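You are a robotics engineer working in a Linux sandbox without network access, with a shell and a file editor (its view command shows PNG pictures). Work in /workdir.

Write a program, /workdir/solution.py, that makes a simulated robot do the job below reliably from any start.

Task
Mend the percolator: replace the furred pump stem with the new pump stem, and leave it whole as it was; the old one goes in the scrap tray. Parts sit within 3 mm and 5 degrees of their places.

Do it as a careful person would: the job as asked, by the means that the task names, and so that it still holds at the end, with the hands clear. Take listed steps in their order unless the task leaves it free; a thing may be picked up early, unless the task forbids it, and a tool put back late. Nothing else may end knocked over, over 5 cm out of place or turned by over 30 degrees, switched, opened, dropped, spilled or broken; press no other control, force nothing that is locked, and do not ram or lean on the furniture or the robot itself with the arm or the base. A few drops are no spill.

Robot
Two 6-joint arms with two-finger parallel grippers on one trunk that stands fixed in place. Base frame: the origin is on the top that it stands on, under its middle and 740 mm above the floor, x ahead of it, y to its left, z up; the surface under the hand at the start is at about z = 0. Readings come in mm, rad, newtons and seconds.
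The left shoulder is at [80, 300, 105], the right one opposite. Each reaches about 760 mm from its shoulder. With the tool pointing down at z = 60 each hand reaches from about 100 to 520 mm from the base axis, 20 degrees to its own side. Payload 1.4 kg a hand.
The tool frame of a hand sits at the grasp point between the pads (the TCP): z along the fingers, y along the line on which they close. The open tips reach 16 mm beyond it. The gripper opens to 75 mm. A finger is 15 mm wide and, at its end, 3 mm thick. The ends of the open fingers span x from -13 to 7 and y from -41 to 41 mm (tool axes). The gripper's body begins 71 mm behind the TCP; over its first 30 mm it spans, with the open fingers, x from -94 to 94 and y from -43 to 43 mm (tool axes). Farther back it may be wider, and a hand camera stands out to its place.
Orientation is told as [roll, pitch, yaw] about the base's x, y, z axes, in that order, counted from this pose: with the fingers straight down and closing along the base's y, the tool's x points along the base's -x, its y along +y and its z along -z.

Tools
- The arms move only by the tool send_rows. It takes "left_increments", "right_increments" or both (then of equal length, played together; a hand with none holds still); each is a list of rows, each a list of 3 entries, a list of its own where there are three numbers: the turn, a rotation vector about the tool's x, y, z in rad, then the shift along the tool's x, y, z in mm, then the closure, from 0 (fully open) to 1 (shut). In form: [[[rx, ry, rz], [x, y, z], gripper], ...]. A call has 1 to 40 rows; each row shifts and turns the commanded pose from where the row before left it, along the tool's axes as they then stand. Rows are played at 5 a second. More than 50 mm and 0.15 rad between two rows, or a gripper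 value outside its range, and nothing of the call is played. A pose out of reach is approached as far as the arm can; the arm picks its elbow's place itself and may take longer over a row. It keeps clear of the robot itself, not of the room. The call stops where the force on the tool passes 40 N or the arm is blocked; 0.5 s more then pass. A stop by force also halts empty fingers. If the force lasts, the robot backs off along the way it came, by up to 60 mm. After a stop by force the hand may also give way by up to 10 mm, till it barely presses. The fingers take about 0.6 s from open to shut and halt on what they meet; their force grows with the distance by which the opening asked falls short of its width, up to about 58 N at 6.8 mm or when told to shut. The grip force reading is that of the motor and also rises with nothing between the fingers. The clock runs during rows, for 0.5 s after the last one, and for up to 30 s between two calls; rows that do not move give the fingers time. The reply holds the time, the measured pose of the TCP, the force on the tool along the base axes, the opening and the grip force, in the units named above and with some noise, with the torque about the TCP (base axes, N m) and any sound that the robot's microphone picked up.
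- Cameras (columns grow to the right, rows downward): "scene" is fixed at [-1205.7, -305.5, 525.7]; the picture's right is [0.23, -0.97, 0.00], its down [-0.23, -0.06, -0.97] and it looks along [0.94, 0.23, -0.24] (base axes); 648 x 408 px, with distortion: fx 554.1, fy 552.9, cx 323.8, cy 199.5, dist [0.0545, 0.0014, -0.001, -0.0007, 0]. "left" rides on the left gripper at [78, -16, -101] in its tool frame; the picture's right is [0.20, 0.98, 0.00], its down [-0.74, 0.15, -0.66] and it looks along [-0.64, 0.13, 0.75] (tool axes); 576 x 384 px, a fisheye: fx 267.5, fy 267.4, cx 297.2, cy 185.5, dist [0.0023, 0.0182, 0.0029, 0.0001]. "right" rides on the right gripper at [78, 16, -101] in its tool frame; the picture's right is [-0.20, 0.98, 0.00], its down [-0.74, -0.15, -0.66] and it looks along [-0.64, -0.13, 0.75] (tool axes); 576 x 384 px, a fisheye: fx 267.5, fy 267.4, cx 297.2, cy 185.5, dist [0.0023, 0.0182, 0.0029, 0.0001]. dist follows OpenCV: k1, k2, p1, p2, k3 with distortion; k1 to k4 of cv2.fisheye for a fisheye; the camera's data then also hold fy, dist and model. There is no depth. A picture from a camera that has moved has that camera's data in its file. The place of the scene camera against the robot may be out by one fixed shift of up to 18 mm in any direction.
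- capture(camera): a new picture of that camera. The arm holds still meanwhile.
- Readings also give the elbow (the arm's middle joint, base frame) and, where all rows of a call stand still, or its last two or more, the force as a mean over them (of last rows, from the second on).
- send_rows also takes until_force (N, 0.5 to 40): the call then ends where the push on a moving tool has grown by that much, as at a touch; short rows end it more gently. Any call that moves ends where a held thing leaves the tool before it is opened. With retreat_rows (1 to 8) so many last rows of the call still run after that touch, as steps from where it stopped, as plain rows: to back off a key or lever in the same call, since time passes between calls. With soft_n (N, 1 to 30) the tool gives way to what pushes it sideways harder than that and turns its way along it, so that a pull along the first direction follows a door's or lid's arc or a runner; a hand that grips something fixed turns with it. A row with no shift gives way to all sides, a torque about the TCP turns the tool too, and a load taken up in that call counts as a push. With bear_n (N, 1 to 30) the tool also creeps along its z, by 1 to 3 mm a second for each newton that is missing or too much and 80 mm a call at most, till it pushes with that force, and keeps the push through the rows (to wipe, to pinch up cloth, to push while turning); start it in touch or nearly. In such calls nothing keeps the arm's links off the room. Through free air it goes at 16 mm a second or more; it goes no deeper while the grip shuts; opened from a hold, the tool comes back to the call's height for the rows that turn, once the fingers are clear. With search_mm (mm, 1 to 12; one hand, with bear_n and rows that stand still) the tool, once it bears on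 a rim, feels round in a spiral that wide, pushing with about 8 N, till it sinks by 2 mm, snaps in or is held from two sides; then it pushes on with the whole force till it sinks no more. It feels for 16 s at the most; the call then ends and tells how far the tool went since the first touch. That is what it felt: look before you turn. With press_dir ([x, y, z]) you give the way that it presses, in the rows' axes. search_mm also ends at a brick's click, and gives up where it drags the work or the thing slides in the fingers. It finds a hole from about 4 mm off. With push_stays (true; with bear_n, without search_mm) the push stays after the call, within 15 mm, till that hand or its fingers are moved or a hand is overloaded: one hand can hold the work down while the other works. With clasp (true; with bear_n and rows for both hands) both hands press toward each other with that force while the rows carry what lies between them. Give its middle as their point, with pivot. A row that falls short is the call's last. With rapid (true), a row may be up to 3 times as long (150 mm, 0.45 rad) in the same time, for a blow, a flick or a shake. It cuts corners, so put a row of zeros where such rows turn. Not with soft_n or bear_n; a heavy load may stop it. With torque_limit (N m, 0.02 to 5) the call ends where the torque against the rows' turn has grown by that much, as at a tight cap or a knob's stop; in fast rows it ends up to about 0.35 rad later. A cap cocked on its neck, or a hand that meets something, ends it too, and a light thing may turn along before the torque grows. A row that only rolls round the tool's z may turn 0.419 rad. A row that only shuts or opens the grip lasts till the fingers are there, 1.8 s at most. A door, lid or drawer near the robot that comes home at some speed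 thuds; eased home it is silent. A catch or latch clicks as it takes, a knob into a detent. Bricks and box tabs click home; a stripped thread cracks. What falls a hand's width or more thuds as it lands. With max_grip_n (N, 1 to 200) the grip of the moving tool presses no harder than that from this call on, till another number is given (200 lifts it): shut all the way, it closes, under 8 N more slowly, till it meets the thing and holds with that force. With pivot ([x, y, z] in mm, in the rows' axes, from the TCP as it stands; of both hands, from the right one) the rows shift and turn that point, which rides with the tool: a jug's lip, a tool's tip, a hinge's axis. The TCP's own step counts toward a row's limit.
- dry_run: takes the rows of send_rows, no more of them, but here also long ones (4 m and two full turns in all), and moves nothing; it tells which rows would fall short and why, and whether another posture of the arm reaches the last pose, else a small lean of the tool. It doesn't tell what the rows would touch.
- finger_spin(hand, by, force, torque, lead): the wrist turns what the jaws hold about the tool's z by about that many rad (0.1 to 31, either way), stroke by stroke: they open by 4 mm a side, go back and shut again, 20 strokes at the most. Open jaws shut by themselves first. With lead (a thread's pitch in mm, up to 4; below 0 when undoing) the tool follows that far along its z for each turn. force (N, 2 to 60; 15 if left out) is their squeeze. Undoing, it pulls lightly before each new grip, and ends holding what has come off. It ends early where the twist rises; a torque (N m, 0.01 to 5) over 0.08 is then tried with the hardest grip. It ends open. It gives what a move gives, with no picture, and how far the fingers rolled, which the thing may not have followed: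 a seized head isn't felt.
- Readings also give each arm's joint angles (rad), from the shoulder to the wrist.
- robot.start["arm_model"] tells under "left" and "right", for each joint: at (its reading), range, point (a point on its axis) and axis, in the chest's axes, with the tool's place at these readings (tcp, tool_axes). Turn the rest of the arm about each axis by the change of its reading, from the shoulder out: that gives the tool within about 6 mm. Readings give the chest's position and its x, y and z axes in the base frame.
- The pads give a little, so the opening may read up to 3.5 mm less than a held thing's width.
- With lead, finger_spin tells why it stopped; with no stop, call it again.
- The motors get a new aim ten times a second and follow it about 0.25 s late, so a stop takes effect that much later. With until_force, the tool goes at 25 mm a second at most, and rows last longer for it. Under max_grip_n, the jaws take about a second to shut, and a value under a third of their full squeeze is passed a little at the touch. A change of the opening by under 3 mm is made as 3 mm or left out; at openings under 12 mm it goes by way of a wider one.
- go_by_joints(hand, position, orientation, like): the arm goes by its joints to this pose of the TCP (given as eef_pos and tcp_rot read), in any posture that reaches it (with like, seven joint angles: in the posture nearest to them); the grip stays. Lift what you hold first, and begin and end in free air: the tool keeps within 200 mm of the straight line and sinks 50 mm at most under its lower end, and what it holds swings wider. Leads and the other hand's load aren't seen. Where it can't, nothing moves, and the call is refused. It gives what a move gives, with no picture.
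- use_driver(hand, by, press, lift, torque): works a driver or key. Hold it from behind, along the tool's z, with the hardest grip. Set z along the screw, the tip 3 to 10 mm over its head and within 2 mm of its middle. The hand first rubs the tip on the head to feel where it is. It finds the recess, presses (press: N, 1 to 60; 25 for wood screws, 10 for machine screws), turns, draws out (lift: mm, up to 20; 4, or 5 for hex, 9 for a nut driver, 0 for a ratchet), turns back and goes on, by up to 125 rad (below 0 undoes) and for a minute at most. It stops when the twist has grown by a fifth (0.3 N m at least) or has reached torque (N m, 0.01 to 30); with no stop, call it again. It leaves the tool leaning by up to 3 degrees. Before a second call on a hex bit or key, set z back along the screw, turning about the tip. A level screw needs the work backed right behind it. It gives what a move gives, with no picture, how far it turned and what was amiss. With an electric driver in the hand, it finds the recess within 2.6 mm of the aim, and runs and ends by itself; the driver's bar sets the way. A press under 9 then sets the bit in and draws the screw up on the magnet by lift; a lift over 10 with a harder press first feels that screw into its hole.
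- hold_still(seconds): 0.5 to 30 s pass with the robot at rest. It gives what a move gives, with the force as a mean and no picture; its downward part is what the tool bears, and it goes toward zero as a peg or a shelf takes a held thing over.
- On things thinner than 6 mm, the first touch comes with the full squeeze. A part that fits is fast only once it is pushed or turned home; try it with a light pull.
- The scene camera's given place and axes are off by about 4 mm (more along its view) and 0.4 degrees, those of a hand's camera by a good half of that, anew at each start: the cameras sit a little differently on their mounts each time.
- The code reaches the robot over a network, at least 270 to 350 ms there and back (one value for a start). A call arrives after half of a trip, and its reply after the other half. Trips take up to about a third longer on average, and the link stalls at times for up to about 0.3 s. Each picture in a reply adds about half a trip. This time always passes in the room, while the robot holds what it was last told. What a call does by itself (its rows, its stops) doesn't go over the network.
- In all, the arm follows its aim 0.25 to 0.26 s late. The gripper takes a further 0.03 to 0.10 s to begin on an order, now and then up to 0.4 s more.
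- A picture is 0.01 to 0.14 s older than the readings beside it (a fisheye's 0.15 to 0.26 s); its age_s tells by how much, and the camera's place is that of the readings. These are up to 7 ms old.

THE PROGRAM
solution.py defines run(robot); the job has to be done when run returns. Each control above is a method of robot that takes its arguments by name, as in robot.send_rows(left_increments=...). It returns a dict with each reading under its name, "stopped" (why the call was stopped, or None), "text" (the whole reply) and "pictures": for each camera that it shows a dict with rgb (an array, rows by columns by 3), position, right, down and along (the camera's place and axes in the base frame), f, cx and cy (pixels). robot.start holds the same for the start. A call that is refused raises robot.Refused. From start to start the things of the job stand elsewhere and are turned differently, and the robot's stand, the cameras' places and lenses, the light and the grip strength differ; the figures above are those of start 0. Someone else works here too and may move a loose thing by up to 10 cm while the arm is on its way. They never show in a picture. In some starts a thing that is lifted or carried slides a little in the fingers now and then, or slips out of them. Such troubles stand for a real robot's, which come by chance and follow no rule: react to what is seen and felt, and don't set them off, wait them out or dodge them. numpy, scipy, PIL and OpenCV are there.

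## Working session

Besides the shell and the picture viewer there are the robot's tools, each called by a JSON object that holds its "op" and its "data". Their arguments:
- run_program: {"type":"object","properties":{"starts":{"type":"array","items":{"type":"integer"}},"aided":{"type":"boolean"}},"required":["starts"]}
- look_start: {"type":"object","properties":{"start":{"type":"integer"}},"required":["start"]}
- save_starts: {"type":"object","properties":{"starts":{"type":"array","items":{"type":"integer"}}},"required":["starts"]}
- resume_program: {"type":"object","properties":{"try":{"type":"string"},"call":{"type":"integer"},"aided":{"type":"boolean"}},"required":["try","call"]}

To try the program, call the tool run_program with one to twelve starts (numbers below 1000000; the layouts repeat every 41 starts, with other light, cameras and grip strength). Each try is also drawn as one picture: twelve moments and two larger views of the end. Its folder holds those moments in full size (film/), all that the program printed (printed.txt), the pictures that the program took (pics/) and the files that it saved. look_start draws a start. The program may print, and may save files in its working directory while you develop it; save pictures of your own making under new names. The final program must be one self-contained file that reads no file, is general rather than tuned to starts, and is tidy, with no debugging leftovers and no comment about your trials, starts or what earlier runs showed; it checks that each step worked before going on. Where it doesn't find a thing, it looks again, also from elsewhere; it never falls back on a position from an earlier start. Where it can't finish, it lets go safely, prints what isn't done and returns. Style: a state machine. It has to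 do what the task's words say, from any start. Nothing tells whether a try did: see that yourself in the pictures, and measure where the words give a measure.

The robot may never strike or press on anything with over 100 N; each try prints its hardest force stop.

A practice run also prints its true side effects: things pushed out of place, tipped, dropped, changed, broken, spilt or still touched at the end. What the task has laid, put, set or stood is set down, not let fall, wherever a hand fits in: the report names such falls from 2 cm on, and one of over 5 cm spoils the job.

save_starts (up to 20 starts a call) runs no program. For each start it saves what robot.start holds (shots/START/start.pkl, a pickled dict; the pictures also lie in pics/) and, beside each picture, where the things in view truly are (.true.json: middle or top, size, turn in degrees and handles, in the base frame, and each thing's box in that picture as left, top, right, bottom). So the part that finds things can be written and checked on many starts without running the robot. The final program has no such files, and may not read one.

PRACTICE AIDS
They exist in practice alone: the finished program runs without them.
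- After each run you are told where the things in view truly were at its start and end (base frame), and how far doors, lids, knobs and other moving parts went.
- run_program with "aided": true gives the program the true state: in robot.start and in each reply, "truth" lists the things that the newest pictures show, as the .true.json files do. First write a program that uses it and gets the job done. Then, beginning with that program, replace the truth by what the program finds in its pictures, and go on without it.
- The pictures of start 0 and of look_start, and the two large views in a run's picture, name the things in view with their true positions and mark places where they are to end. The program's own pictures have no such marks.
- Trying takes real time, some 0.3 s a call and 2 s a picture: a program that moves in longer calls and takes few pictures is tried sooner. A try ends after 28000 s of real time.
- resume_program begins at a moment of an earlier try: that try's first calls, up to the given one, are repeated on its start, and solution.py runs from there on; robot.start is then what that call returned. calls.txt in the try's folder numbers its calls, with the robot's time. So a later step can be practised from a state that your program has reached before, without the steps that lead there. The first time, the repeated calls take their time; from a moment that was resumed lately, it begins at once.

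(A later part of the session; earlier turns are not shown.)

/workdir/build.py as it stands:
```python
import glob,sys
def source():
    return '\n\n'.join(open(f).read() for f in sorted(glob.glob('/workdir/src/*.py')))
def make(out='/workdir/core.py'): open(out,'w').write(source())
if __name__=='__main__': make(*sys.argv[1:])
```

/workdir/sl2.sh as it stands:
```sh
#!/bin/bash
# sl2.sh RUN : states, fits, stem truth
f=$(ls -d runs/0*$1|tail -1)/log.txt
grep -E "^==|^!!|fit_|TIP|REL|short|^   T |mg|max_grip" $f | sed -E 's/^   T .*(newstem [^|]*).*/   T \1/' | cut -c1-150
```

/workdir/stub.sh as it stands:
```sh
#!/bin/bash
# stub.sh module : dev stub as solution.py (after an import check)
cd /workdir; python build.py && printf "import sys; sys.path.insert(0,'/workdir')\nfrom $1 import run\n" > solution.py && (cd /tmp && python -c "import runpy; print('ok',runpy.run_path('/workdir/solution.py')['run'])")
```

{"op": "run_program", "data": {"starts": [212,213,214,215,216,217,218,219,220,221,222,223]}}

```text
start 212: the program ran to its end; ended at 804 s after 395 calls; force stops 0; side effects: none; picture: runs/068_start212/film.png
truly, at the start (base frame, mm): percolator pot middle [259.0, 99.0, 63.0], turned -114.0 degrees; new pump stem middle [103.0, -119.0, 69.0], turned -162.0 degrees; percolator lid middle [261.0, 105.0, 143.0], turned -114.0 degrees; perc scrap top [350.0, -150.0, 4.0], turned -90.0 degrees; percolator leaflet middle [573.0, 304.0, 133.0], turned -88.0 degrees; scrap tray middle [350.0, -150.0, 14.0], turned -90.0 degrees; coffee can middle [670.0, -350.0, 70.0], turned -100.0 degrees
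truly, at the end (base frame, mm): percolator pot middle [259.0, 100.0, 63.0], turned -114.0 degrees; spreader plate middle [263.0, 106.0, 122.0], turned -111.0 degrees; percolator lid middle [262.0, 106.0, 143.0], turned -115.0 degrees; furred pump stem middle [351.0, -154.0, 73.0], turned -127.0 degrees; perc scrap top [350.0, -150.0, 4.0], turned -90.0 degrees; percolator leaflet middle [573.0, 304.0, 133.0], turned -88.0 degrees
The percolator is mended.

start 213: the program ran to its end; ended at 1005 s after 484 calls; force stops 0; side effects: none; picture: runs/068_start213/film.png
truly, at the start (base frame, mm): percolator pot middle [209.0, -25.0, 63.0], turned -102.0 degrees; new pump stem middle [238.0, -204.0, 69.0], turned 86.0 degrees; percolator lid middle [211.0, -19.0, 143.0], turned -102.0 degrees; perc scrap top [400.0, -300.0, 4.0], turned -90.0 degrees; scrap tray middle [400.0, -300.0, 14.0], turned -90.0 degrees; percolator leaflet middle [540.0, 48.0, 133.0], turned -107.0 degrees; coffee can middle [720.0, -500.0, 70.0], turned -100.0 degrees
truly, at the end (base frame, mm): percolator pot middle [210.0, -25.0, 63.0], turned -104.0 degrees; new pump stem middle [212.0, -20.0, 73.0], turned 67.0 degrees; spreader plate middle [213.0, -19.0, 122.0], turned -81.0 degrees; percolator lid middle [212.0, -20.0, 143.0], turned -105.0 degrees; furred pump stem middle [401.0, -299.0, 73.0], turned -143.0 degrees; perc scrap top [400.0, -300.0, 4.0], turned -90.0 degrees; scrap tray middle [400.0, -300.0, 14.0], turned -90.0 degrees
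check: the new stem isn't in its seat
back_off: the basket doesn't go on
The percolator is mended.

start 214: the program ran to its end; ended at 632 s after 301 calls; force stops 0; side effects: none; picture: runs/068_start214/film.png
truly, at the start (base frame, mm): percolator pot middle [282.0, 138.0, 63.0], turned -144.0 degrees; new pump stem middle [246.0, -100.0, 69.0], turned 9.0 degrees; percolator lid middle [286.0, 141.0, 143.0], turned -144.0 degrees; perc scrap top [400.0, -200.0, 4.0], turned -90.0 degrees; scrap tray middle [400.0, -200.0, 14.0], turned -90.0 degrees; percolator leaflet middle [607.0, 261.0, 133.0], turned -71.0 degrees; coffee can middle [720.0, -400.0, 70.0], turned -100.0 degrees
truly, at the end (base frame, mm): percolator pot middle [282.0, 138.0, 63.0], turned -145.0 degrees; new pump stem middle [288.0, 142.0, 73.0], turned 41.0 degrees; spreader plate middle [288.0, 143.0, 122.0], turned -145.0 degrees; percolator lid middle [287.0, 141.0, 143.0], turned -143.0 degrees; furred pump stem middle [401.0, -201.0, 73.0], turned 104.0 degrees; perc scrap top [400.0, -200.0, 4.0], turned -90.0 degrees; scrap tray middle [400.0, -200.0, 14.0], turned -90.0 degrees
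The percolator is mended.

start 215: the program ran to its end; ended at 697 s after 348 calls; force stops 0; side effects: none; picture: runs/068_start215/film.png
truly, at the start (base frame, mm): percolator pot middle [371.0, 117.0, 63.0], turned -96.0 degrees; new pump stem middle [202.0, -281.0, 69.0], turned -11.0 degrees; spreader plate middle [371.0, 123.0, 122.0], turned -96.0 degrees; percolator lid middle [371.0, 123.0, 143.0], turned -96.0 degrees; furred pump stem middle [371.0, 123.0, 73.0], turned -96.0 degrees; perc scrap top [392.0, -136.0, 4.0], turned -14.0 degrees; scrap tray middle [392.0, -136.0, 14.0], turned -14.0 degrees; percolator leaflet middle [625.0, -17.0, 133.0], turned -90.0 degrees; coffee can middle [720.0, -500.0, 70.0], turned -100.0 degrees
truly, at the end (base frame, mm): percolator pot middle [370.0, 118.0, 63.0], turned -97.0 degrees; new pump stem middle [372.0, 124.0, 73.0], turned 36.0 degrees; spreader plate middle [373.0, 124.0, 122.0], turned -98.0 degrees; percolator lid middle [371.0, 124.0, 143.0], turned -97.0 degrees; furred pump stem middle [398.0, -137.0, 73.0], turned -157.0 degrees; perc scrap top [392.0, -136.0, 4.0], turned -15.0 degrees
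The percolator is mended.

start 216: the program ran to its end; ended at 604 s after 294 calls; force stops 0; side effects: none; picture: runs/068_start216/film.png
truly, at the start (base frame, mm): percolator pot middle [312.0, 154.0, 63.0], turned -57.0 degrees; new pump stem middle [289.0, -35.0, 69.0], turned -51.0 degrees; percolator lid middle [309.0, 159.0, 143.0], turned -57.0 degrees; perc scrap top [400.0, -200.0, 4.0], turned -90.0 degrees; scrap tray middle [400.0, -200.0, 14.0], turned -90.0 degrees; percolator leaflet middle [638.0, 266.0, 133.0], turned -101.0 degrees; coffee can middle [720.0, -400.0, 70.0], turned -100.0 degrees
truly, at the end (base frame, mm): percolator pot middle [313.0, 155.0, 63.0], turned -57.0 degrees; new pump stem middle [311.0, 160.0, 73.0], turned -22.0 degrees; spreader plate middle [312.0, 160.0, 122.0], turned -52.0 degrees; percolator lid middle [310.0, 160.0, 143.0], turned -56.0 degrees; furred pump stem middle [406.0, -197.0, 73.0], turned -154.0 degrees; perc scrap top [400.0, -200.0, 4.0], turned -90.0 degrees; scrap tray middle [400.0, -200.0, 14.0], turned -90.0 degrees
The percolator is mended.

start 217: the program ran to its end; ended at 629 s after 287 calls; force stops 0; side effects: none; picture: runs/068_start217/film.png
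truly, at the start (base frame, mm): percolator pot middle [325.0, 123.0, 63.0], turned -103.0 degrees; new pump stem middle [258.0, -171.0, 69.0], turned 133.0 degrees; percolator lid middle [326.0, 129.0, 143.0], turned -103.0 degrees; perc scrap top [400.0, -200.0, 4.0], turned -90.0 degrees; scrap tray middle [400.0, -200.0, 14.0], turned -90.0 degrees; percolator leaflet middle [599.0, 278.0, 133.0], turned -84.0 degrees; coffee can middle [720.0, -400.0, 70.0], turned -100.0 degrees
truly, at the end (base frame, mm): percolator pot middle [325.0, 124.0, 63.0], turned -103.0 degrees; new pump stem middle [328.0, 130.0, 73.0], turned 167.0 degrees; spreader plate middle [329.0, 130.0, 122.0], turned -100.0 degrees; percolator lid middle [326.0, 130.0, 143.0], turned -95.0 degrees; furred pump stem middle [404.0, -198.0, 73.0], turned 145.0 degrees; perc scrap top [400.0, -200.0, 4.0], turned -90.0 degrees; scrap tray middle [400.0, -200.0, 14.0], turned -90.0 degrees
set_down: something slipped from the left hand
The percolator is mended.

start 218: the program ran to its end; ended at 796 s after 352 calls; force stops 0; side effects: none; picture: runs/068_start218/film.png
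truly, at the start (base frame, mm): percolator pot middle [179.0, 152.0, 63.0], turned -99.0 degrees; new pump stem middle [66.0, -160.0, 69.0], turned -2.0 degrees; percolator lid middle [180.0, 157.0, 143.0], turned -99.0 degrees; perc scrap top [300.0, -200.0, 4.0], turned -90.0 degrees; scrap tray middle [300.0, -200.0, 14.0], turned -90.0 degrees; percolator leaflet middle [474.0, 204.0, 133.0], turned -92.0 degrees; coffee can middle [620.0, -400.0, 70.0], turned -100.0 degrees
truly, at the end (base frame, mm): percolator pot middle [177.0, 153.0, 63.0], turned -99.0 degrees; new pump stem middle [179.0, 158.0, 73.0], turned -59.0 degrees; spreader plate middle [179.0, 159.0, 122.0], turned -97.0 degrees; percolator lid middle [178.0, 159.0, 143.0], turned -99.0 degrees; furred pump stem middle [306.0, -202.0, 73.0], turned -147.0 degrees; perc scrap top [300.0, -200.0, 4.0], turned -90.0 degrees; scrap tray middle [300.0, -200.0, 14.0], turned -90.0 degrees; percolator leaflet middle [474.0, 204.0, 133.0], turned -92.0 degrees; coffee can middle [620.0, -400.0, 70.0], turned -100.0 degrees
The percolator is mended.

start 219: the program ran to its end; ended at 628 s after 290 calls; force stops 0; side effects: none; picture: runs/068_start219/film.png
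truly, at the start (base frame, mm): percolator pot middle [348.0, 123.0, 63.0], turned -129.0 degrees; new pump stem middle [215.0, -59.0, 69.0], turned 70.0 degrees; spreader plate middle [352.0, 127.0, 122.0], turned -129.0 degrees; percolator lid middle [352.0, 127.0, 143.0], turned -129.0 degrees; furred pump stem middle [352.0, 127.0, 73.0], turned -129.0 degrees; perc scrap top [400.0, -200.0, 4.0], turned -90.0 degrees; scrap tray middle [400.0, -200.0, 14.0], turned -90.0 degrees; coffee can middle [720.0, -400.0, 70.0], turned -100.0 degrees; percolator leaflet middle [650.0, 27.0, 133.0], turned -75.0 degrees
truly, at the end (base frame, mm): percolator pot middle [347.0, 125.0, 63.0], turned -130.0 degrees; percolator lid middle [351.0, 130.0, 143.0], turned -131.0 degrees; furred pump stem middle [399.0, -193.0, 73.0], turned -155.0 degrees; perc scrap top [400.0, -200.0, 4.0], turned -90.0 degrees; scrap tray middle [400.0, -200.0, 14.0], turned -90.0 degrees
The percolator is mended.

start 220: the program ran to its end; ended at 666 s after 305 calls; force stops 0; side effects: none; picture: runs/068_start220/film.png
truly, at the start (base frame, mm): percolator pot middle [292.0, 134.0, 63.0], turned -146.0 degrees; percolator lid middle [297.0, 137.0, 143.0], turned -146.0 degrees; perc scrap top [350.0, -150.0, 4.0], turned -90.0 degrees; scrap tray middle [350.0, -150.0, 14.0], turned -90.0 degrees; coffee can middle [670.0, -350.0, 70.0], turned -100.0 degrees; percolator leaflet middle [610.0, 104.0, 133.0], turned -82.0 degrees
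truly, at the end (base frame, mm): percolator pot middle [291.0, 135.0, 63.0], turned -146.0 degrees; percolator lid middle [296.0, 138.0, 143.0], turned -141.0 degrees; furred pump stem middle [349.0, -148.0, 73.0], turned -163.0 degrees; perc scrap top [350.0, -150.0, 4.0], turned -90.0 degrees
The percolator is mended.

start 221: the program ran to its end; ended at 692 s after 318 calls; force stops 0; side effects: none; picture: runs/068_start221/film.png
truly, at the start (base frame, mm): percolator pot middle [346.0, 175.0, 63.0], turned -120.0 degrees; new pump stem middle [157.0, 145.0, 69.0], turned 41.0 degrees; spreader plate middle [349.0, 180.0, 122.0], turned -120.0 degrees; percolator lid middle [349.0, 180.0, 143.0], turned -120.0 degrees; furred pump stem middle [349.0, 180.0, 73.0], turned -120.0 degrees; perc scrap top [350.0, -150.0, 4.0], turned -90.0 degrees; scrap tray middle [350.0, -150.0, 14.0], turned -90.0 degrees; percolator leaflet middle [591.0, 281.0, 133.0], turned -95.0 degrees; coffee can middle [670.0, -350.0, 70.0], turned -100.0 degrees
truly, at the end (base frame, mm): percolator pot middle [345.0, 176.0, 63.0], turned -120.0 degrees; new pump stem middle [349.0, 183.0, 73.0], turned 104.0 degrees; spreader plate middle [350.0, 183.0, 122.0], turned -121.0 degrees; percolator lid middle [348.0, 182.0, 143.0], turned -121.0 degrees; furred pump stem middle [357.0, -147.0, 73.0], turned 160.0 degrees; perc scrap top [350.0, -150.0, 4.0], turned -90.0 degrees; percolator leaflet middle [591.0, 281.0, 133.0], turned -95.0 degrees
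The percolator is mended.

start 222: the program ran to its end; ended at 606 s after 281 calls; force stops 0; side effects: none; picture: runs/068_start222/film.png
truly, at the start (base frame, mm): percolator pot middle [293.0, 141.0, 63.0], turned -59.0 degrees; new pump stem middle [200.0, -67.0, 69.0], turned 80.0 degrees; percolator lid middle [290.0, 146.0, 143.0], turned -59.0 degrees; perc scrap top [400.0, -100.0, 4.0], turned -90.0 degrees; percolator leaflet middle [593.0, 349.0, 133.0], turned -94.0 degrees; scrap tray middle [400.0, -100.0, 14.0], turned -90.0 degrees; coffee can middle [720.0, -300.0, 70.0], turned -100.0 degrees
truly, at the end (base frame, mm): percolator pot middle [298.0, 135.0, 63.0], turned -59.0 degrees; new pump stem middle [296.0, 140.0, 73.0], turned 116.0 degrees; spreader plate middle [296.0, 140.0, 122.0], turned -56.0 degrees; percolator lid middle [295.0, 140.0, 143.0], turned -142.0 degrees; furred pump stem middle [401.0, -101.0, 73.0], turned -159.0 degrees; perc scrap top [400.0, -100.0, 4.0], turned -90.0 degrees; percolator leaflet middle [593.0, 349.0, 133.0], turned -94.0 degrees
set_down: something slipped from the left hand
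The percolator is mended.

start 223: the program ran to its end; ended at 620 s after 293 calls; force stops 0; side effects: none; picture: runs/068_start223/film.png
truly, at the start (base frame, mm): percolator pot middle [312.0, 83.0, 63.0], turned -102.0 degrees; new pump stem middle [198.0, -86.0, 69.0], turned -137.0 degrees; spreader plate middle [314.0, 89.0, 122.0], turned -102.0 degrees; percolator lid middle [314.0, 89.0, 143.0], turned -102.0 degrees; perc scrap top [400.0, -300.0, 4.0], turned -90.0 degrees; scrap tray middle [400.0, -300.0, 14.0], turned -90.0 degrees; percolator leaflet middle [579.0, 174.0, 133.0], turned -86.0 degrees; coffee can middle [720.0, -500.0, 70.0], turned -100.0 degrees
truly, at the end (base frame, mm): percolator pot middle [311.0, 84.0, 63.0], turned -102.0 degrees; new pump stem middle [313.0, 90.0, 73.0], turned -111.0 degrees; spreader plate middle [314.0, 90.0, 122.0], turned -108.0 degrees; percolator lid middle [312.0, 90.0, 143.0], turned -102.0 degrees; furred pump stem middle [401.0, -302.0, 73.0], turned 133.0 degrees; perc scrap top [400.0, -300.0, 4.0], turned -90.0 degrees; scrap tray middle [400.0, -300.0, 14.0], turned -90.0 degrees
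The percolator is mended.
```

View /workdir/runs/068_start213/film.png

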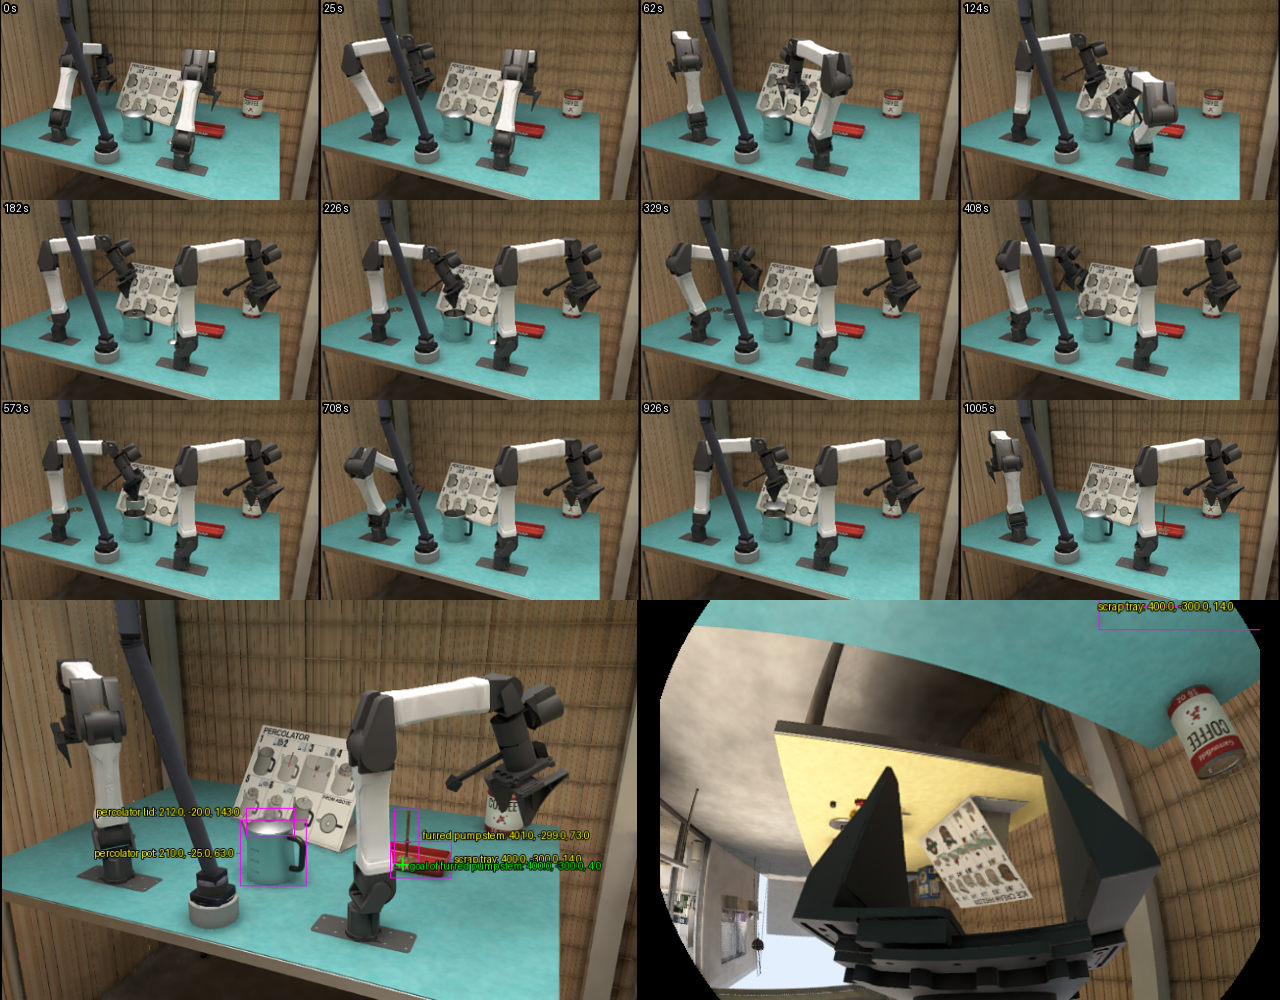

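```bash
cd /workdir && cp cand_068.py good_068.py; ls runs/068_start213 runs/068_start213/pics | tr '\n' ' ' | cut -c1-1500; echo; sed -n 1,3p runs/068_start213/calls.txt; awk '{print $1,$2,$3,$4,$5}' runs/068_start213/calls.txt | grep -i captur | awk '{printf "%s ", $1}' 
```

```text
runs/068_start213: calls.txt film film.png pics printed.txt solution.py  runs/068_start213/pics: 000_left.json 000_left.png 000_right.json 000_right.png 000_scene.json 000_scene.png 003_left.json 003_left.png 006_left.json 006_left.png 008_left.json 008_left.png 011_left.json 011_left.png 013_left.json 013_left.png 016_left.json 016_left.png 018_left.json 018_left.png 021_left.json 021_left.png 023_left.json 023_left.png 026_left.json 026_left.png 031_right.json 031_right.png 034_right.json 034_right.png 036_right.json 036_right.png 039_right.json 039_right.png 041_right.json 041_right.png 044_right.json 044_right.png 046_right.json 046_right.png 049_right.json 049_right.png 051_right.json 051_right.png 054_right.json 054_right.png 059_right.json 059_right.png 061_right.json 061_right.png 065_left.json 065_left.png 070_left.json 070_left.png 077_left.json 077_left.png 084_left.json 084_left.png 091_left.json 091_left.png 094_left.json 094_left.png 096_left.json 096_left.png 103_left.json 103_left.png 106_left.json 106_left.png 112_left.json 112_left.png 115_left.json 115_left.png 117_left.json 117_left.png 125_left.json 125_left.png 128_left.json 128_left.png 134_left.json 134_left.png 137_left.json 137_left.png 139_left.json 139_left.png 145_left.json 145_left.png 147_left.json 147_left.png 154_left.json 154_left.png 156_left.json 156_left.png 158_left.json 158_left.png 166_left.json 166_left.png 169_left.json 169_left.png 175_left.json 175_left.png 177_left.json 177_left.pn

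1 2.1 s send_rows
2 3.1 s send_rows
3 3.4 s capture
3 5 7 9 11 13 15 17 19 21 25 27 29 31 33 35 37 39 41 43 46 48 51 55 61 66 72 74 76 82 84 90 92 94 101 103 109 111 113 118 120 126 128 130 137 139 145 147 149 151 156 158 160 162 172 178 180 182 188 190 192 201 204 206 212 214 216 229 232 234 240 242 244 252 254 263 265 272 274 283 285 292 294 306 308 321 323 331 337 339 341 349 351 353 364 366 375 377 386 388 398 400 402 404 406 412 414 416 424 426 435 437 439 447 449 451 463 466 468 473 475 477 483 
```

```bash
cd /workdir && ls runs/068_start213/pics | grep png | sed 's/_.*//' | tr '\n' ' ' | cut -c330-; echo; cat vp.py; sed -n '186,335p' runs/068_start213/calls.txt | awk '{printf "%s:%s:%s ", $1,$2,substr($4,1,4)}'
```

```text
24 326 333 335 348 350 364 366 374 380 382 385 393 395 397 409 411 420 422 431 434 444 446 448 450 452 459 461 463 471 473 483 485 487 495 497 499 512 515 517 522 525 527 533 

"""vp.py RUN cols scale name... : raw program pictures (turned upright) -> v/m.png"""
import sys,glob,cv2,numpy as np
d=sorted(glob.glob('/workdir/runs/0*'+sys.argv[1]))[-1]; cols=int(sys.argv[2]); k=float(sys.argv[3]); O=[]
for n in sys.argv[4:]:
    f=glob.glob(f'{d}/pics/{int(n):03d}_*.png')[0]; im=cv2.resize(cv2.imread(f)[::-1,::-1],None,fx=k,fy=k,interpolation=cv2.INTER_CUBIC)
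    cv2.putText(im,f.split('/')[-1][:-4],(5,18),0,.6,(0,255,255),2); O.append(im)
while len(O)%cols: O.append(O[0]*0)
cv2.imwrite('/workdir/v/m.png',np.vstack([np.hstack(O[i:i+cols]) for i in range(0,len(O),cols)]))
186:413.4:send 187:415.7:send 188:416.2:capt 189:421.2:send 190:421.5:capt 191:425.5:send 192:425.8:capt 193:428.9:send 194:434.5:send 195:435.5:send 196:436.5:send 197:438.8:send 198:440.3:send 199:441.9:send 200:443.7:send 201:444.0:capt 202:451.6:send 203:458.2:send 204:458.6:capt 205:460.7:send 206:461.0:capt 207:462.8:send 208:465.4:send 209:466.4:send 210:468.8:send 211:474.9:send 212:475.2:capt 213:478.0:send 214:478.3:capt 215:483.0:send 216:483.3:capt 217:486.4:send 218:487.4:send 219:488.5:send 220:494.2:send 221:495.2:send 222:496.2:send 223:497.2:send 224:498.3:send 225:500.8:send 226:502.3:send 227:504.2:send 228:505.9:send 229:506.2:capt 230:513.9:send 231:518.1:send 232:518.5:capt 233:521.7:send 234:522.0:capt 235:523.4:send 236:524.4:send 237:526.5:send 238:528.9:send 239:531.1:send 240:531.4:capt 241:538.2:send 242:538.5:capt 243:542.8:send 244:543.1:capt 245:546.5:send 246:547.9:send 247:549.0:send 248:550.8:send 249:552.4:send 250:553.9:send 251:555.7:send 252:556.0:capt 253:560.3:send 254:560.6:capt 255:564.1:send 256:565.1:send 257:566.6:send 258:567.7:send 259:569.5:send 260:571.1:send 261:572.5:send 262:574.4:send 263:574.7:capt 264:579.0:send 265:579.3:capt 266:582.8:send 267:584.3:send 268:586.1:send 269:587.6:send 270:589.0:send 271:590.9:send 272:591.1:capt 273:595.4:send 274:595.8:capt 275:599.5:send 276:601.0:send 277:602.0:send 278:603.0:send 279:604.8:send 280:606.3:send 281:607.8:send 282:609.6:send 283:610.0:capt 284:614.2:send 285:614.6:capt 286:618.1:send 287:619.5:send 288:621.4:send 289:622.8:send 290:624.2:send 291:626.3:send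 292:626.6:capt 293:630.9:send 294:631.2:capt 295:634.6:send 296:635.6:send 297:636.6:send 298:638.0:send 299:639.0:send 300:640.0:send 301:641.1:send 302:642.9:send 303:644.1:send 304:645.5:send 305:647.4:send 306:647.7:capt 307:652.0:send 308:652.3:capt 309:655.9:send 310:656.9:send 311:657.9:send 312:659.3:send 313:660.4:send 314:661.4:send 315:662.5:send 316:663.5:send 317:665.2:send 318:666.5:send 319:668.0:send 320:669.9:send 321:670.2:capt 322:674.4:send 323:674.8:capt 324:678.1:send 325:679.5:send 326:680.6:send 327:682.3:send 328:683.6:send 329:685.1:send 330:691.8:send 331:692.1:capt 332:694.0:send 333:696.5:send 334:698.0:send 335:699.4:send 
```

```bash
cd /workdir && ls runs/068_start213/pics | grep png | sed 's/_.*//' | tr '\n' ' ' | cut -c170-340; echo; python - <<'E'
import glob,cv2,numpy as np
d='runs/068_start213'
fs=sorted(glob.glob(d+'/pics/*.png')); fs=[f for f in fs if 235<int(f.split('/')[-1][:3])<330][:16]
O=[]
for f in fs:
    im=cv2.imread(f)[::-1,::-1][60:330,120:440].copy(); cv2.putText(im,f.split('/')[-1][:-4],(5,18),0,.6,(0,255,255),2); O.append(im)
while len(O)%4: O.append(O[0]*0)
cv2.imwrite('v/m.png',np.vstack([np.hstack(O[i:i+4]) for i in range(0,len(O),4)]))
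E
```

```text
45 147 154 156 158 166 169 175 177 179 182 187 189 191 194 205 211 213 215 222 224 226 236 240 242 248 250 253 266 270 272 278 280 283 291 293 303 305 312 314 324 326 333 
```

View /workdir/v/m.png

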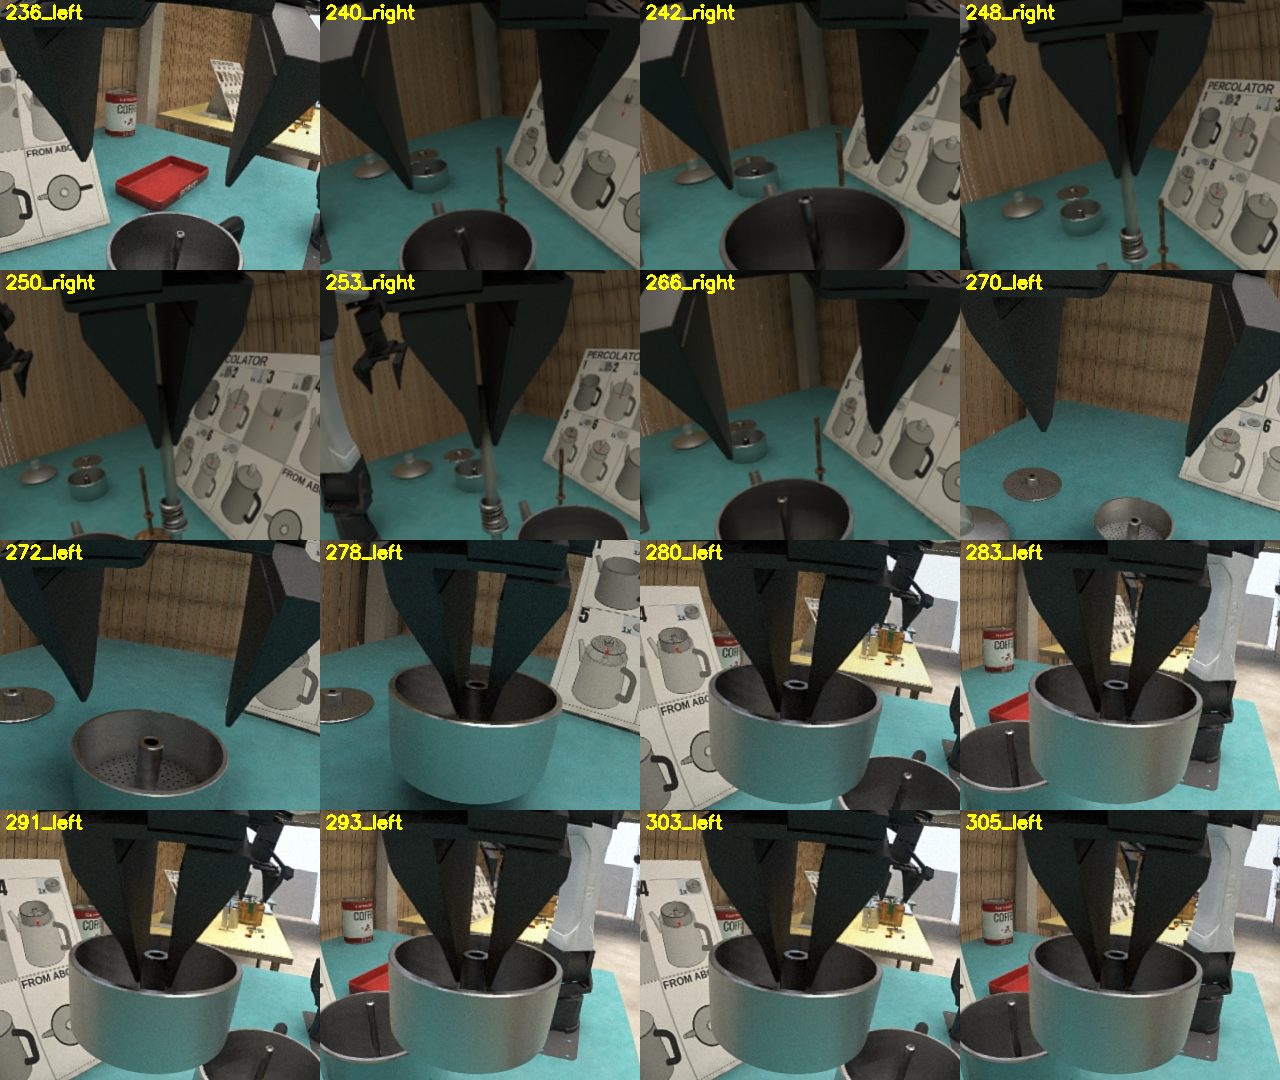

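```bash
cd /workdir && ./stub.sh devjob; cat conf.json; df -h /workdir | tail -1
```

```text
ok <function run at 0x7f69553c45e0>
{}
/dev/vda        252G   10G   72G  13% /
```

{"op": "run_program", "data": {"starts": [213,218,212,202], "aided": true}}

```text
start 213: the program ran to its end; ended at 697 s after 318 calls; force stops 0; side effects: none; picture: runs/069_start213/film.png
truly, at the start (base frame, mm): percolator pot middle [209.0, -25.0, 63.0], turned -102.0 degrees; new pump stem middle [238.0, -204.0, 69.0], turned 86.0 degrees; percolator lid middle [211.0, -19.0, 143.0], turned -102.0 degrees; perc scrap top [400.0, -300.0, 4.0], turned -90.0 degrees; scrap tray middle [400.0, -300.0, 14.0], turned -90.0 degrees; percolator leaflet middle [540.0, 48.0, 133.0], turned -107.0 degrees; coffee can middle [720.0, -500.0, 70.0], turned -100.0 degrees
truly, at the end (base frame, mm): percolator pot middle [211.0, -24.0, 63.0], turned -103.0 degrees; percolator lid middle [212.0, -19.0, 143.0], turned -95.0 degrees; furred pump stem middle [409.0, -298.0, 73.0], turned -101.0 degrees; perc scrap top [400.0, -300.0, 4.0], turned -90.0 degrees; scrap tray middle [400.0, -300.0, 14.0], turned -90.0 degrees
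align: something slipped from the left hand
The percolator is mended.

start 218: the program ran to its end; ended at 847 s after 388 calls; force stops 0; side effects: none; picture: runs/069_start218/film.png
truly, at the start (base frame, mm): percolator pot middle [179.0, 152.0, 63.0], turned -99.0 degrees; new pump stem middle [66.0, -160.0, 69.0], turned -2.0 degrees; percolator lid middle [180.0, 157.0, 143.0], turned -99.0 degrees; perc scrap top [300.0, -200.0, 4.0], turned -90.0 degrees; scrap tray middle [300.0, -200.0, 14.0], turned -90.0 degrees; percolator leaflet middle [474.0, 204.0, 133.0], turned -92.0 degrees; coffee can middle [620.0, -400.0, 70.0], turned -100.0 degrees
truly, at the end (base frame, mm): percolator pot middle [178.0, 151.0, 63.0], turned -98.0 degrees; new pump stem middle [181.0, 156.0, 73.0], turned -59.0 degrees; spreader plate middle [181.0, 156.0, 122.0], turned -97.0 degrees; percolator lid middle [179.0, 157.0, 143.0], turned -117.0 degrees; furred pump stem middle [300.0, -201.0, 73.0], turned -147.0 degrees; perc scrap top [300.0, -200.0, 4.0], turned -90.0 degrees; scrap tray middle [300.0, -200.0, 14.0], turned -90.0 degrees; percolator leaflet middle [474.0, 204.0, 133.0], turned -92.0 degrees; coffee can middle [620.0, -400.0, 70.0], turned -100.0 degrees
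align: something slipped from the left hand
The percolator is mended.

start 212: the program ran to its end; ended at 695 s after 322 calls; force stops 0; side effects: none; picture: runs/069_start212/film.png
truly, at the start (base frame, mm): percolator pot middle [259.0, 99.0, 63.0], turned -114.0 degrees; new pump stem middle [103.0, -119.0, 69.0], turned -162.0 degrees; percolator lid middle [261.0, 105.0, 143.0], turned -114.0 degrees; perc scrap top [350.0, -150.0, 4.0], turned -90.0 degrees; percolator leaflet middle [573.0, 304.0, 133.0], turned -88.0 degrees; scrap tray middle [350.0, -150.0, 14.0], turned -90.0 degrees; coffee can middle [670.0, -350.0, 70.0], turned -100.0 degrees
truly, at the end (base frame, mm): percolator pot middle [258.0, 101.0, 63.0], turned -113.0 degrees; spreader plate middle [261.0, 106.0, 122.0], turned -112.0 degrees; percolator lid middle [260.0, 106.0, 143.0], turned -116.0 degrees; furred pump stem middle [352.0, -155.0, 73.0], turned -127.0 degrees; perc scrap top [350.0, -150.0, 4.0], turned -90.0 degrees; percolator leaflet middle [573.0, 304.0, 133.0], turned -88.0 degrees
The percolator is mended.

start 202: the program ran to its end; ended at 699 s after 332 calls; force stops 0; side effects: none; picture: runs/069_start202/film.png
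truly, at the start (base frame, mm): new pump stem middle [236.0, -170.0, 69.0], turned -25.0 degrees; perc scrap top [400.0, -300.0, 4.0], turned -90.0 degrees; scrap tray middle [400.0, -300.0, 14.0], turned -90.0 degrees; percolator leaflet middle [620.0, 75.0, 133.0], turned -100.0 degrees; coffee can middle [720.0, -500.0, 70.0], turned -100.0 degrees
truly, at the end (base frame, mm): percolator pot middle [194.0, 8.0, 63.0], turned -46.0 degrees; new pump stem middle [191.0, 12.0, 73.0], turned -52.0 degrees; spreader plate middle [192.0, 12.0, 122.0], turned -45.0 degrees; percolator lid middle [190.0, 12.0, 143.0], turned -47.0 degrees; furred pump stem middle [399.0, -301.0, 73.0], turned -66.0 degrees; perc scrap top [400.0, -300.0, 4.0], turned -90.0 degrees; scrap tray middle [400.0, -300.0, 14.0], turned -90.0 degrees
align: something slipped from the left hand
The percolator is mended.
```

```bash
cd /workdir && for s in 213 218 212 202; do echo "--$s"; ./sl2.sh 69_start$s | grep -A12 "REL new" | grep -E "REL|short|STEM|T new|TIP" | head -6;  grep -E "REL|TIP|!!" runs/069_start$s/log.txt | cut -c1-80| tr -s ' ' | tr '\n' ';'; echo; done
cat > probe.py <<'E'
def run(robot):
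    for cam in ('left','right'):
        r=robot.capture(camera=cam)
        for t in r['truth'] if isinstance(r['truth'],list) else r['truth'].values():
            if any(k in str(t.get('name')) for k in('new pump','pot','basket')): print({k:v for k,v in t.items() if k not in('box',)})
E
cp solution.py /tmp/stub.py; cp probe.py solution.py
```

```text
--213
   REL new out -1.2 side 0.2 pitch 35 nudge 0
   feel short 8.5
   fit_stan STEM [208.2 -17.3   3.3] lean [0.5 1.3] q 0.74 err [-3.8  0.7 -0.7] tilt 0
   T newstem [212.0, -18.0] [4.0, 141.0] t0 
 REL spring out 7.5 side 0.3 pitch 35 nudge 0; REL new out -1.2 side 0.2 pitch 35 nudge 0; REL basket out -3.2 side -0.8 pitch 30 nudge 0; TIP [-0.5 1.1] q 0.75 true 0 [2.7 0.2 4. ]; REL spreader out -4.7 side 1.6 pitch 30 nudge 0;!! align Slipped('something slipped from the left hand'); REL lid out -3.7 side -0.5 pitch 25 nudge 0;
--218
   REL new out 2.4 side -2.7 pitch 45 nudge 0
   feel short 7.0
   fit_stan STEM [175.9 156.9   8.6] lean [ 0.9 -2.2] q 0.72 err [-5.1  0.9  4.6] tilt 0
   T newstem [181.0, 156.0] [4.0, 141.0] t0 
 REL spring out 5.5 side -1.8 pitch 35 nudge 0; REL new out 2.4 side -2.7 pitch 45 nudge 0; REL basket out 0.5 side 1.6 pitch 30 nudge 0; TIP [-0.3 1.5] q 0.66 true 0 [ 1.2 -0.9 4. ]; REL spreader out -3.2 side -1.3 pitch 30 nudge 0;!! align Slipped('something slipped from the left hand'); REL lid out 0.9 side 3.1 pitch 25 nudge 0;
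--212
   REL new out -0.1 side 0.2 pitch 35 nudge 0
   feel short 8.7
   fit_stan STEM [262.  107.1   2. ] lean [ 0.2 -0.1] q 0.58 err [ 1.   2.1 -2. ] tilt 0
   T newstem [261.0, 105.0] [4.0, 141.0] t0 
 REL spring out 2.4 side 0.7 pitch 35 nudge 0; REL new out -0.1 side 0.2 pitch 35 nudge 0; REL basket out -2.3 side 0.1 pitch 30 nudge 0; REL basket out -1.8 side 1.1 pitch 30 nudge 1; TIP [-0.6 0.9] q 0.65 true 0 [1.7 0.5 4. ]; REL spreader out -2.1 side 0.2 pitch 30 nudge 0; REL spreader out 1.3 side 2.9 pitch 30 nudge 1; REL lid out 0.7 side 0.8 pitch 25 nudge 0;
--202
   REL new out -0.4 side 0.4 pitch 35 nudge 0
   feel short 7.5
   fit_stan STEM [188.1  16.5   1.8] lean [ 1.1 -0.2] q 0.63 err [-1.9  2.5 -2.2] tilt 0
   T newstem [190.0, 14.0] [4.0, 141.0] t0 
 REL spring out 5.1 side -0.2 pitch 35 nudge 0; REL new out -0.4 side 0.4 pitch 35 nudge 0;!! align Slipped('something slipped from the left hand'); REL basket out -1.2 side 0.6 pitch 30 nudge 0; TIP [-0.1 0.7] q 0.73 true 0 [ 2.3 -0.2 4. ]; REL spreader out 0.5 side 2.5 pitch 30 nudge 0; REL lid out 0.5 side 1.9 pitch 25 nudge 0;
```

{"op": "resume_program", "data": {"try": "068_start213", "call": 243, "aided": true}}

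```text
start 213: the program ran to its end; ended at 544 s after 2 calls; force stops 0; side effects: perc basket is still touched; picture: runs/070_start213/film.png
truly, at the start (base frame, mm): percolator pot middle [209.0, -25.0, 63.0], turned -102.0 degrees; new pump stem middle [238.0, -204.0, 69.0], turned 86.0 degrees; percolator lid middle [211.0, -19.0, 143.0], turned -102.0 degrees; perc scrap top [400.0, -300.0, 4.0], turned -90.0 degrees; scrap tray middle [400.0, -300.0, 14.0], turned -90.0 degrees; percolator leaflet middle [540.0, 48.0, 133.0], turned -107.0 degrees; coffee can middle [720.0, -500.0, 70.0], turned -100.0 degrees
truly, at the end (base frame, mm): percolator pot middle [209.0, -25.0, 63.0], turned -103.0 degrees; new pump stem middle [212.0, -19.0, 73.0], turned 66.0 degrees; grounds basket middle [118.0, -1.0, 183.0], turned -116.0 degrees; spreader plate middle [395.0, 483.0, 8.0], turned -9.0 degrees; percolator lid middle [254.0, 492.0, 24.0], turned 6.0 degrees; furred pump stem middle [345.0, 98.0, 69.0], turned -74.0 degrees; perc scrap top [400.0, -300.0, 4.0], turned -90.0 degrees; scrap tray middle [400.0, -300.0, 14.0], turned -90.0 degrees; percolator leaflet middle [540.0, 48.0, 133.0], turned -107.0 degrees
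{'name': 'percolator pot', 'centre': [209.0, -25.0, 63.0], 'size': [199.0, 116.0, 125.0], 'yaw': -103.0, 'tilt': 0, 'foot_top_z': [0.0, 125.0]}
{'name': 'new pump stem', 'centre': [212.0, -19.0, 73.0], 'size': [60.0, 60.0, 137.0], 'yaw': 66.0, 'tilt': 0, 'foot_top_z': [4.0, 141.0]}
{'name': 'grounds basket', 'centre': [118.0, -1.0, 183.0], 'size': [87.0, 87.0, 40.0], 'yaw': -116.0, 'tilt': 2, 'foot_top_z': [161.0, 205.0]}
{'name': 'percolator pot', 'centre': [209.0, -25.0, 63.0], 'size': [199.0, 116.0, 125.0], 'yaw': -103.0, 'tilt': 0, 'foot_top_z': [0.0, 125.0]}
{'name': 'new pump stem', 'centre': [212.0, -19.0, 73.0], 'size': [60.0, 60.0, 137.0], 'yaw': 66.0, 'tilt': 0, 'foot_top_z': [4.0, 141.0]}
{'name': 'grounds basket', 'centre': [118.0, -1.0, 183.0], 'size': [87.0, 87.0, 40.0], 'yaw': -116.0, 'tilt': 2, 'foot_top_z': [161.0, 205.0]}
```

```bash
cd /workdir && ./stub.sh devjob; grep -nE "^== (approach|align)" runs/069_start213/log.txt | grep -A1 "basket -> new"; grep -n "def restore" -A22 dev*.py | head -50
```

```text
ok <function run at 0x7f67b64705e0>
354:== approach call 201 left basket -> new stem pitch 30  swings [0. 0.]
371:== align call 210
```

```bash
cd /workdir && echo '{"ck":"runs/069_start213/ck_210.pkl","stop":0,"do":"a=J.move.arm; W.log(a.aim.p); a.move(a.aim,step=5) if 0 else None; a.look(); a.aim=a.pose"}' > conf.json; cat src/30_arm.py; grep -rn "def restore" *.py
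```

```text
class Trouble(Exception):
    """A step didn't come off."""


class Moved(Trouble):
    """A thing isn't where it was last seen."""


class Hemmed(Trouble):
    """An arm has no clear way."""


class Slipped(Trouble):
    """The held part is gone."""


class Arm:
    """One arm with its camera. Poses are true ones, save those named read."""

    def __init__(self, robot, side):
        self.robot, self.side = robot, side
        start = robot.start
        chest = Pose(start["chest position"], orthonormal(np.transpose(start["chest axes"])))
        self.chain = Chain(start["arm_model"][side], chest)
        self.base = self.chain.base
        self.inward = -np.sign(self.base[1])
        self.take_readings(start)
        self.read_mount = self.read_pose.inverse() * Picture(start["pictures"][side]).read_pose
        self.mount = self.read_mount
        self.command = self.read_pose
        self.lag = np.zeros(3)
        self.aim = self.pose
        self.closure = 0.0
        self.heard = ""
        self.rest = self.posed(-52, 300, 220, 25)

    def take_readings(self, reply):
        def reading(name):
            return np.array(reply[f"{self.side}_{name}"], float)
        self.read_pose = Pose(reading("eef_pos"),
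                              Rotation.from_euler("xyz", reading("tcp_rot")).as_matrix() @ FINGERS_DOWN)
        self.q = reading("joint angles")[Chain.JOINTS]
        self.width = float(reading("width"))

    @property
    def pose(self):
        return self.chain.true_pose(self.read_pose, self.q)

    def spot(self, angle, radius, z):
        """A point so many degrees inward from straight ahead of the arm's base."""
        return at_height(self.base + radius * heading(self.inward * np.radians(angle)), z)

    def posed(self, angle, radius, z, pitch, swing=0, roll=0):
        """The pose at that spot; swing and roll are degrees inward."""
        point = self.spot(angle, radius, z)
        return Pose(point, pointing(self.outward(point) + self.inward * np.radians(swing), pitch, self.inward * roll))

    def outward(self, point):
        return bearing(point - self.base)

    def look(self):
        picture = Picture(self.robot.capture(camera=self.side)["pictures"][self.side])
        picture.q, picture.arm = self.q, self
        self.locate(picture)
        picture.mask_own_hand(self.width)
        return picture

    def locate(self, picture):
        picture.tool = self.chain.true_pose(picture.read_pose * self.read_mount.inverse(), picture.q)
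        picture.camera = picture.tool * self.mount

    def commands_for(self, poses):
        p, R, _, _ = self.chain.frames(self.chain.solve(poses)[0])
        return [Pose(place + self.lag, axes) for place, axes in zip(p, R)]

    def rows_for(self, commands):
        steps = [a.inverse() * b for a, b in zip([self.command] + commands, commands)]
        return [[turn_of(step.R).tolist(), step.p.tolist(), self.closure] for step in steps]

    def play(self, commands, **options):
        """Sends one call of rows and keeps track of the commanded pose."""
        reply = self.robot.send_rows(**{f"{self.side}_increments": self.rows_for(commands)}, **options)
        self.take_readings(reply)
        if "on the row's line" in reply["text"]:
            self.command = nearest_along([self.command] + commands, self.read_pose.p)
        elif reply["stopped"] or "out of reach" in reply["text"] or "now the measured" in reply["text"]:
            self.command, self.lag = self.read_pose, np.zeros(3)
        else:
            self.command = commands[-1]
        self.heard += "".join(line for line in reply["text"].splitlines() if line.startswith("heard"))
        if "left the tool" in reply["text"]:
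            self.aim = self.pose
            raise Slipped(f"something slipped from the {self.side} hand")
        return reply

    def move(self, *goals, step=25.0, **options):
        """Goes through the goals on straight lines. Returns the last reply."""
        commands = [self.command]
        for command in self.commands_for(in_steps([self.aim, *goals], step)):
            commands += in_steps([commands[-1], command], 45.0, 0.14)
        for i in range(1, len(commands), 40):
            reply = self.play(commands[i:i + 40], **options)
            if reply["stopped"] or self.command is not commands[i:i + 40][-1]:
                break
        self.aim = goals[-1] if self.command is commands[-1] else self.pose
        return reply

    def settle(self, goal, tolerance, step=25.0):
        """Goes to the goal and takes out what the soft joints leave of the way; for use in free air."""
        if goal is not self.aim:
            self.move(goal, step=step)
        for share in (0.9, 0.6, 0.6, 0.6):
            miss = goal.p - self.pose.p
            if not tolerance < length(miss) < 12 or goal is not self.aim:
                break
            self.lag = self.lag + share * miss
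            self.move(goal)
        if length(goal.p - self.pose.p) > tolerance + 3:
            raise Trouble(f"the {self.side} hand doesn't get to its place")

    def feel(self, goal, force, step, slack=0.0):
        """Goes to the goal until something bears against the hand. Returns how far it stays from there.

        The joints' friction can feel like a touch, so a stop farther off than slack has to come twice.
        """
        short = np.inf
        while self.move(goal, step=step, until_force=force)["stopped"]:
            self.aim = Pose(self.pose.p, goal.R)
            before, short = short, length(goal.p - self.pose.p)
            if short < slack or before - short < 1.5:
                return short
        return 0.0 if self.aim is goal else length(goal.p - self.pose.p)

    def grip(self, opening, force=None):
        """Opens to so many mm, or with 0 shuts with that force."""
        self.closure = 1 - opening / 75
        options = {} if force is None else {"max_grip_n": force}
        return self.play([self.command] * (2 if force is None else 4), **options)


def in_steps(poses, step, angle=0.1):
    """The poses after the first, with more between them where they lie far apart."""
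    result = []
    for a, b in zip(poses, poses[1:]):
        count = int(max(1, np.ceil(length(b.p - a.p) / step), np.ceil(a.angle_to(b) / angle)))
        result += [a.towards(b, i / count) for i in range(1, count)] + [b]
    return result


def nearest_along(poses, point):
    """The pose on the way through the poses that is nearest to the point."""
    shares = [np.dot(point - a.p, b.p - a.p) / max(length(b.p - a.p) ** 2, 1e-9) for a, b in zip(poses, poses[1:])]
    return min((a.towards(b, np.clip(share, 0, 1)) for a, b, share in zip(poses, poses[1:], shares)),
               key=lambda pose: length(pose.p - point))
harness.py:45:def restore(robot,path):
```

```bash
cd /workdir && sed -n 45,55p harness.py; echo '{"ck":"runs/069_start213/ck_210.pkl","stop":0,"do":"a=J.move.arm; off=a.command.p-a.read_pose.p; a.take_readings(robot.start); a.command=a.read_pose.shifted(off); a.aim=a.pose; J.check_grip(a.look())"}' > conf.json
```

```text
def restore(robot,path):
    W,obj=pickle.load(open(path,'rb')); W.bind(robot); return W,obj
```

{"op": "resume_program", "data": {"try": "068_start213", "call": 240, "aided": true}}

```text
start 213: the program ran to its end; ended at 588 s after 29 calls; force stops 0; side effects: none; picture: runs/071_start213/film.png
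truly, at the start (base frame, mm): percolator pot middle [209.0, -25.0, 63.0], turned -102.0 degrees; new pump stem middle [238.0, -204.0, 69.0], turned 86.0 degrees; percolator lid middle [211.0, -19.0, 143.0], turned -102.0 degrees; perc scrap top [400.0, -300.0, 4.0], turned -90.0 degrees; scrap tray middle [400.0, -300.0, 14.0], turned -90.0 degrees; percolator leaflet middle [540.0, 48.0, 133.0], turned -107.0 degrees; coffee can middle [720.0, -500.0, 70.0], turned -100.0 degrees
truly, at the end (base frame, mm): percolator pot middle [209.0, -25.0, 63.0], turned -103.0 degrees; new pump stem middle [212.0, -18.0, 73.0], turned 65.0 degrees; grounds basket middle [212.0, -18.0, 95.0], turned -101.0 degrees; spreader plate middle [395.0, 483.0, 8.0], turned -9.0 degrees; percolator lid middle [254.0, 492.0, 24.0], turned 6.0 degrees; furred pump stem middle [345.0, 98.0, 69.0], turned -74.0 degrees; perc scrap top [400.0, -300.0, 4.0], turned -90.0 degrees; scrap tray middle [400.0, -300.0, 14.0], turned -90.0 degrees; percolator leaflet middle [540.0, 48.0, 133.0], turned -107.0 degrees
Not done: the spreader plate isn't seated on the new stem; the lid isn't seated on the pot; the furred stem isn't in the scrap tray
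```

```bash
cd /workdir && ./sl2.sh 71_start213 | head -70
```

```text
   fit_held BASKET [333.1 318.1  31.1] lean [0.7 0.2] q 0.82 err [ 1.1 -0.9 -2.9] tilt 0
   T newstem [212.0, -19.0] [4.0, 141.0] t0 
== align call 211
   fit_held BASKET [113.8 -19.1 165.4] lean [ 0.3 -0.3] q 0.84 err [-3.2  3.9  0.4] tilt 1
   fit_stan POT [205.9 -16.3  -1.3] lean [ 0.5 -0.5] q 0.67 err [-4.5  2.9 -1.3] tilt 0
   fit_stan STEM [206.8 -17.4   2.7] lean [ 0.9 -0.2] q 0.72 err [-5.2  1.6 -1.3] tilt 0
== seat call 215
   REL basket out -3.7 side -0.1 pitch 30 nudge 0
   feel short 74.2
== back_off call 219
   T newstem [212.0, -19.0] [4.0, 141.0] t0 
== align call 220
   fit_held BASKET [115.  -20.2 165. ] lean [ 0.3 -0.3] q 0.87 err [-3.   3.8  0. ] tilt 1
   fit_stan POT [205.3 -16.9  -1. ] lean [0.6 0.1] q 0.66 err [-5.1  2.3 -1. ] tilt 0
   fit_stan STEM [206.3 -17.8   3. ] lean [1.  0.1] q 0.61 err [-5.7  1.2 -1. ] tilt 0
== seat call 224
   REL basket out -3.4 side -0.2 pitch 30 nudge 1
   feel short 8.0
== release call 231
== check call 233
   fit_stan BASKET [208.4 -16.6  74.4] lean [0.7 0.5] q 0.76 err [-3.6  1.4 -0.6] tilt 0
== check_lean call 235
   fit_stan POT [205.  -15.4  -1.2] lean [ 1.1 -0.8] q 0.83 err [-5.3  3.7 -1.2] tilt 0
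   fit_lean BASKET [208.8 -18.   73.3] lean [0.5 1.1] q 0.74 err [-3.2  0.  -1.7] tilt 0
   TIP [-0.6  2. ] q 0.74 true 0 [1.7 1.2 4. ]
   T newstem [212.0, -18.0] [4.0, 141.0] t0 
   T newstem [212.0, -18.0] [4.0, 141.0] t0 
```

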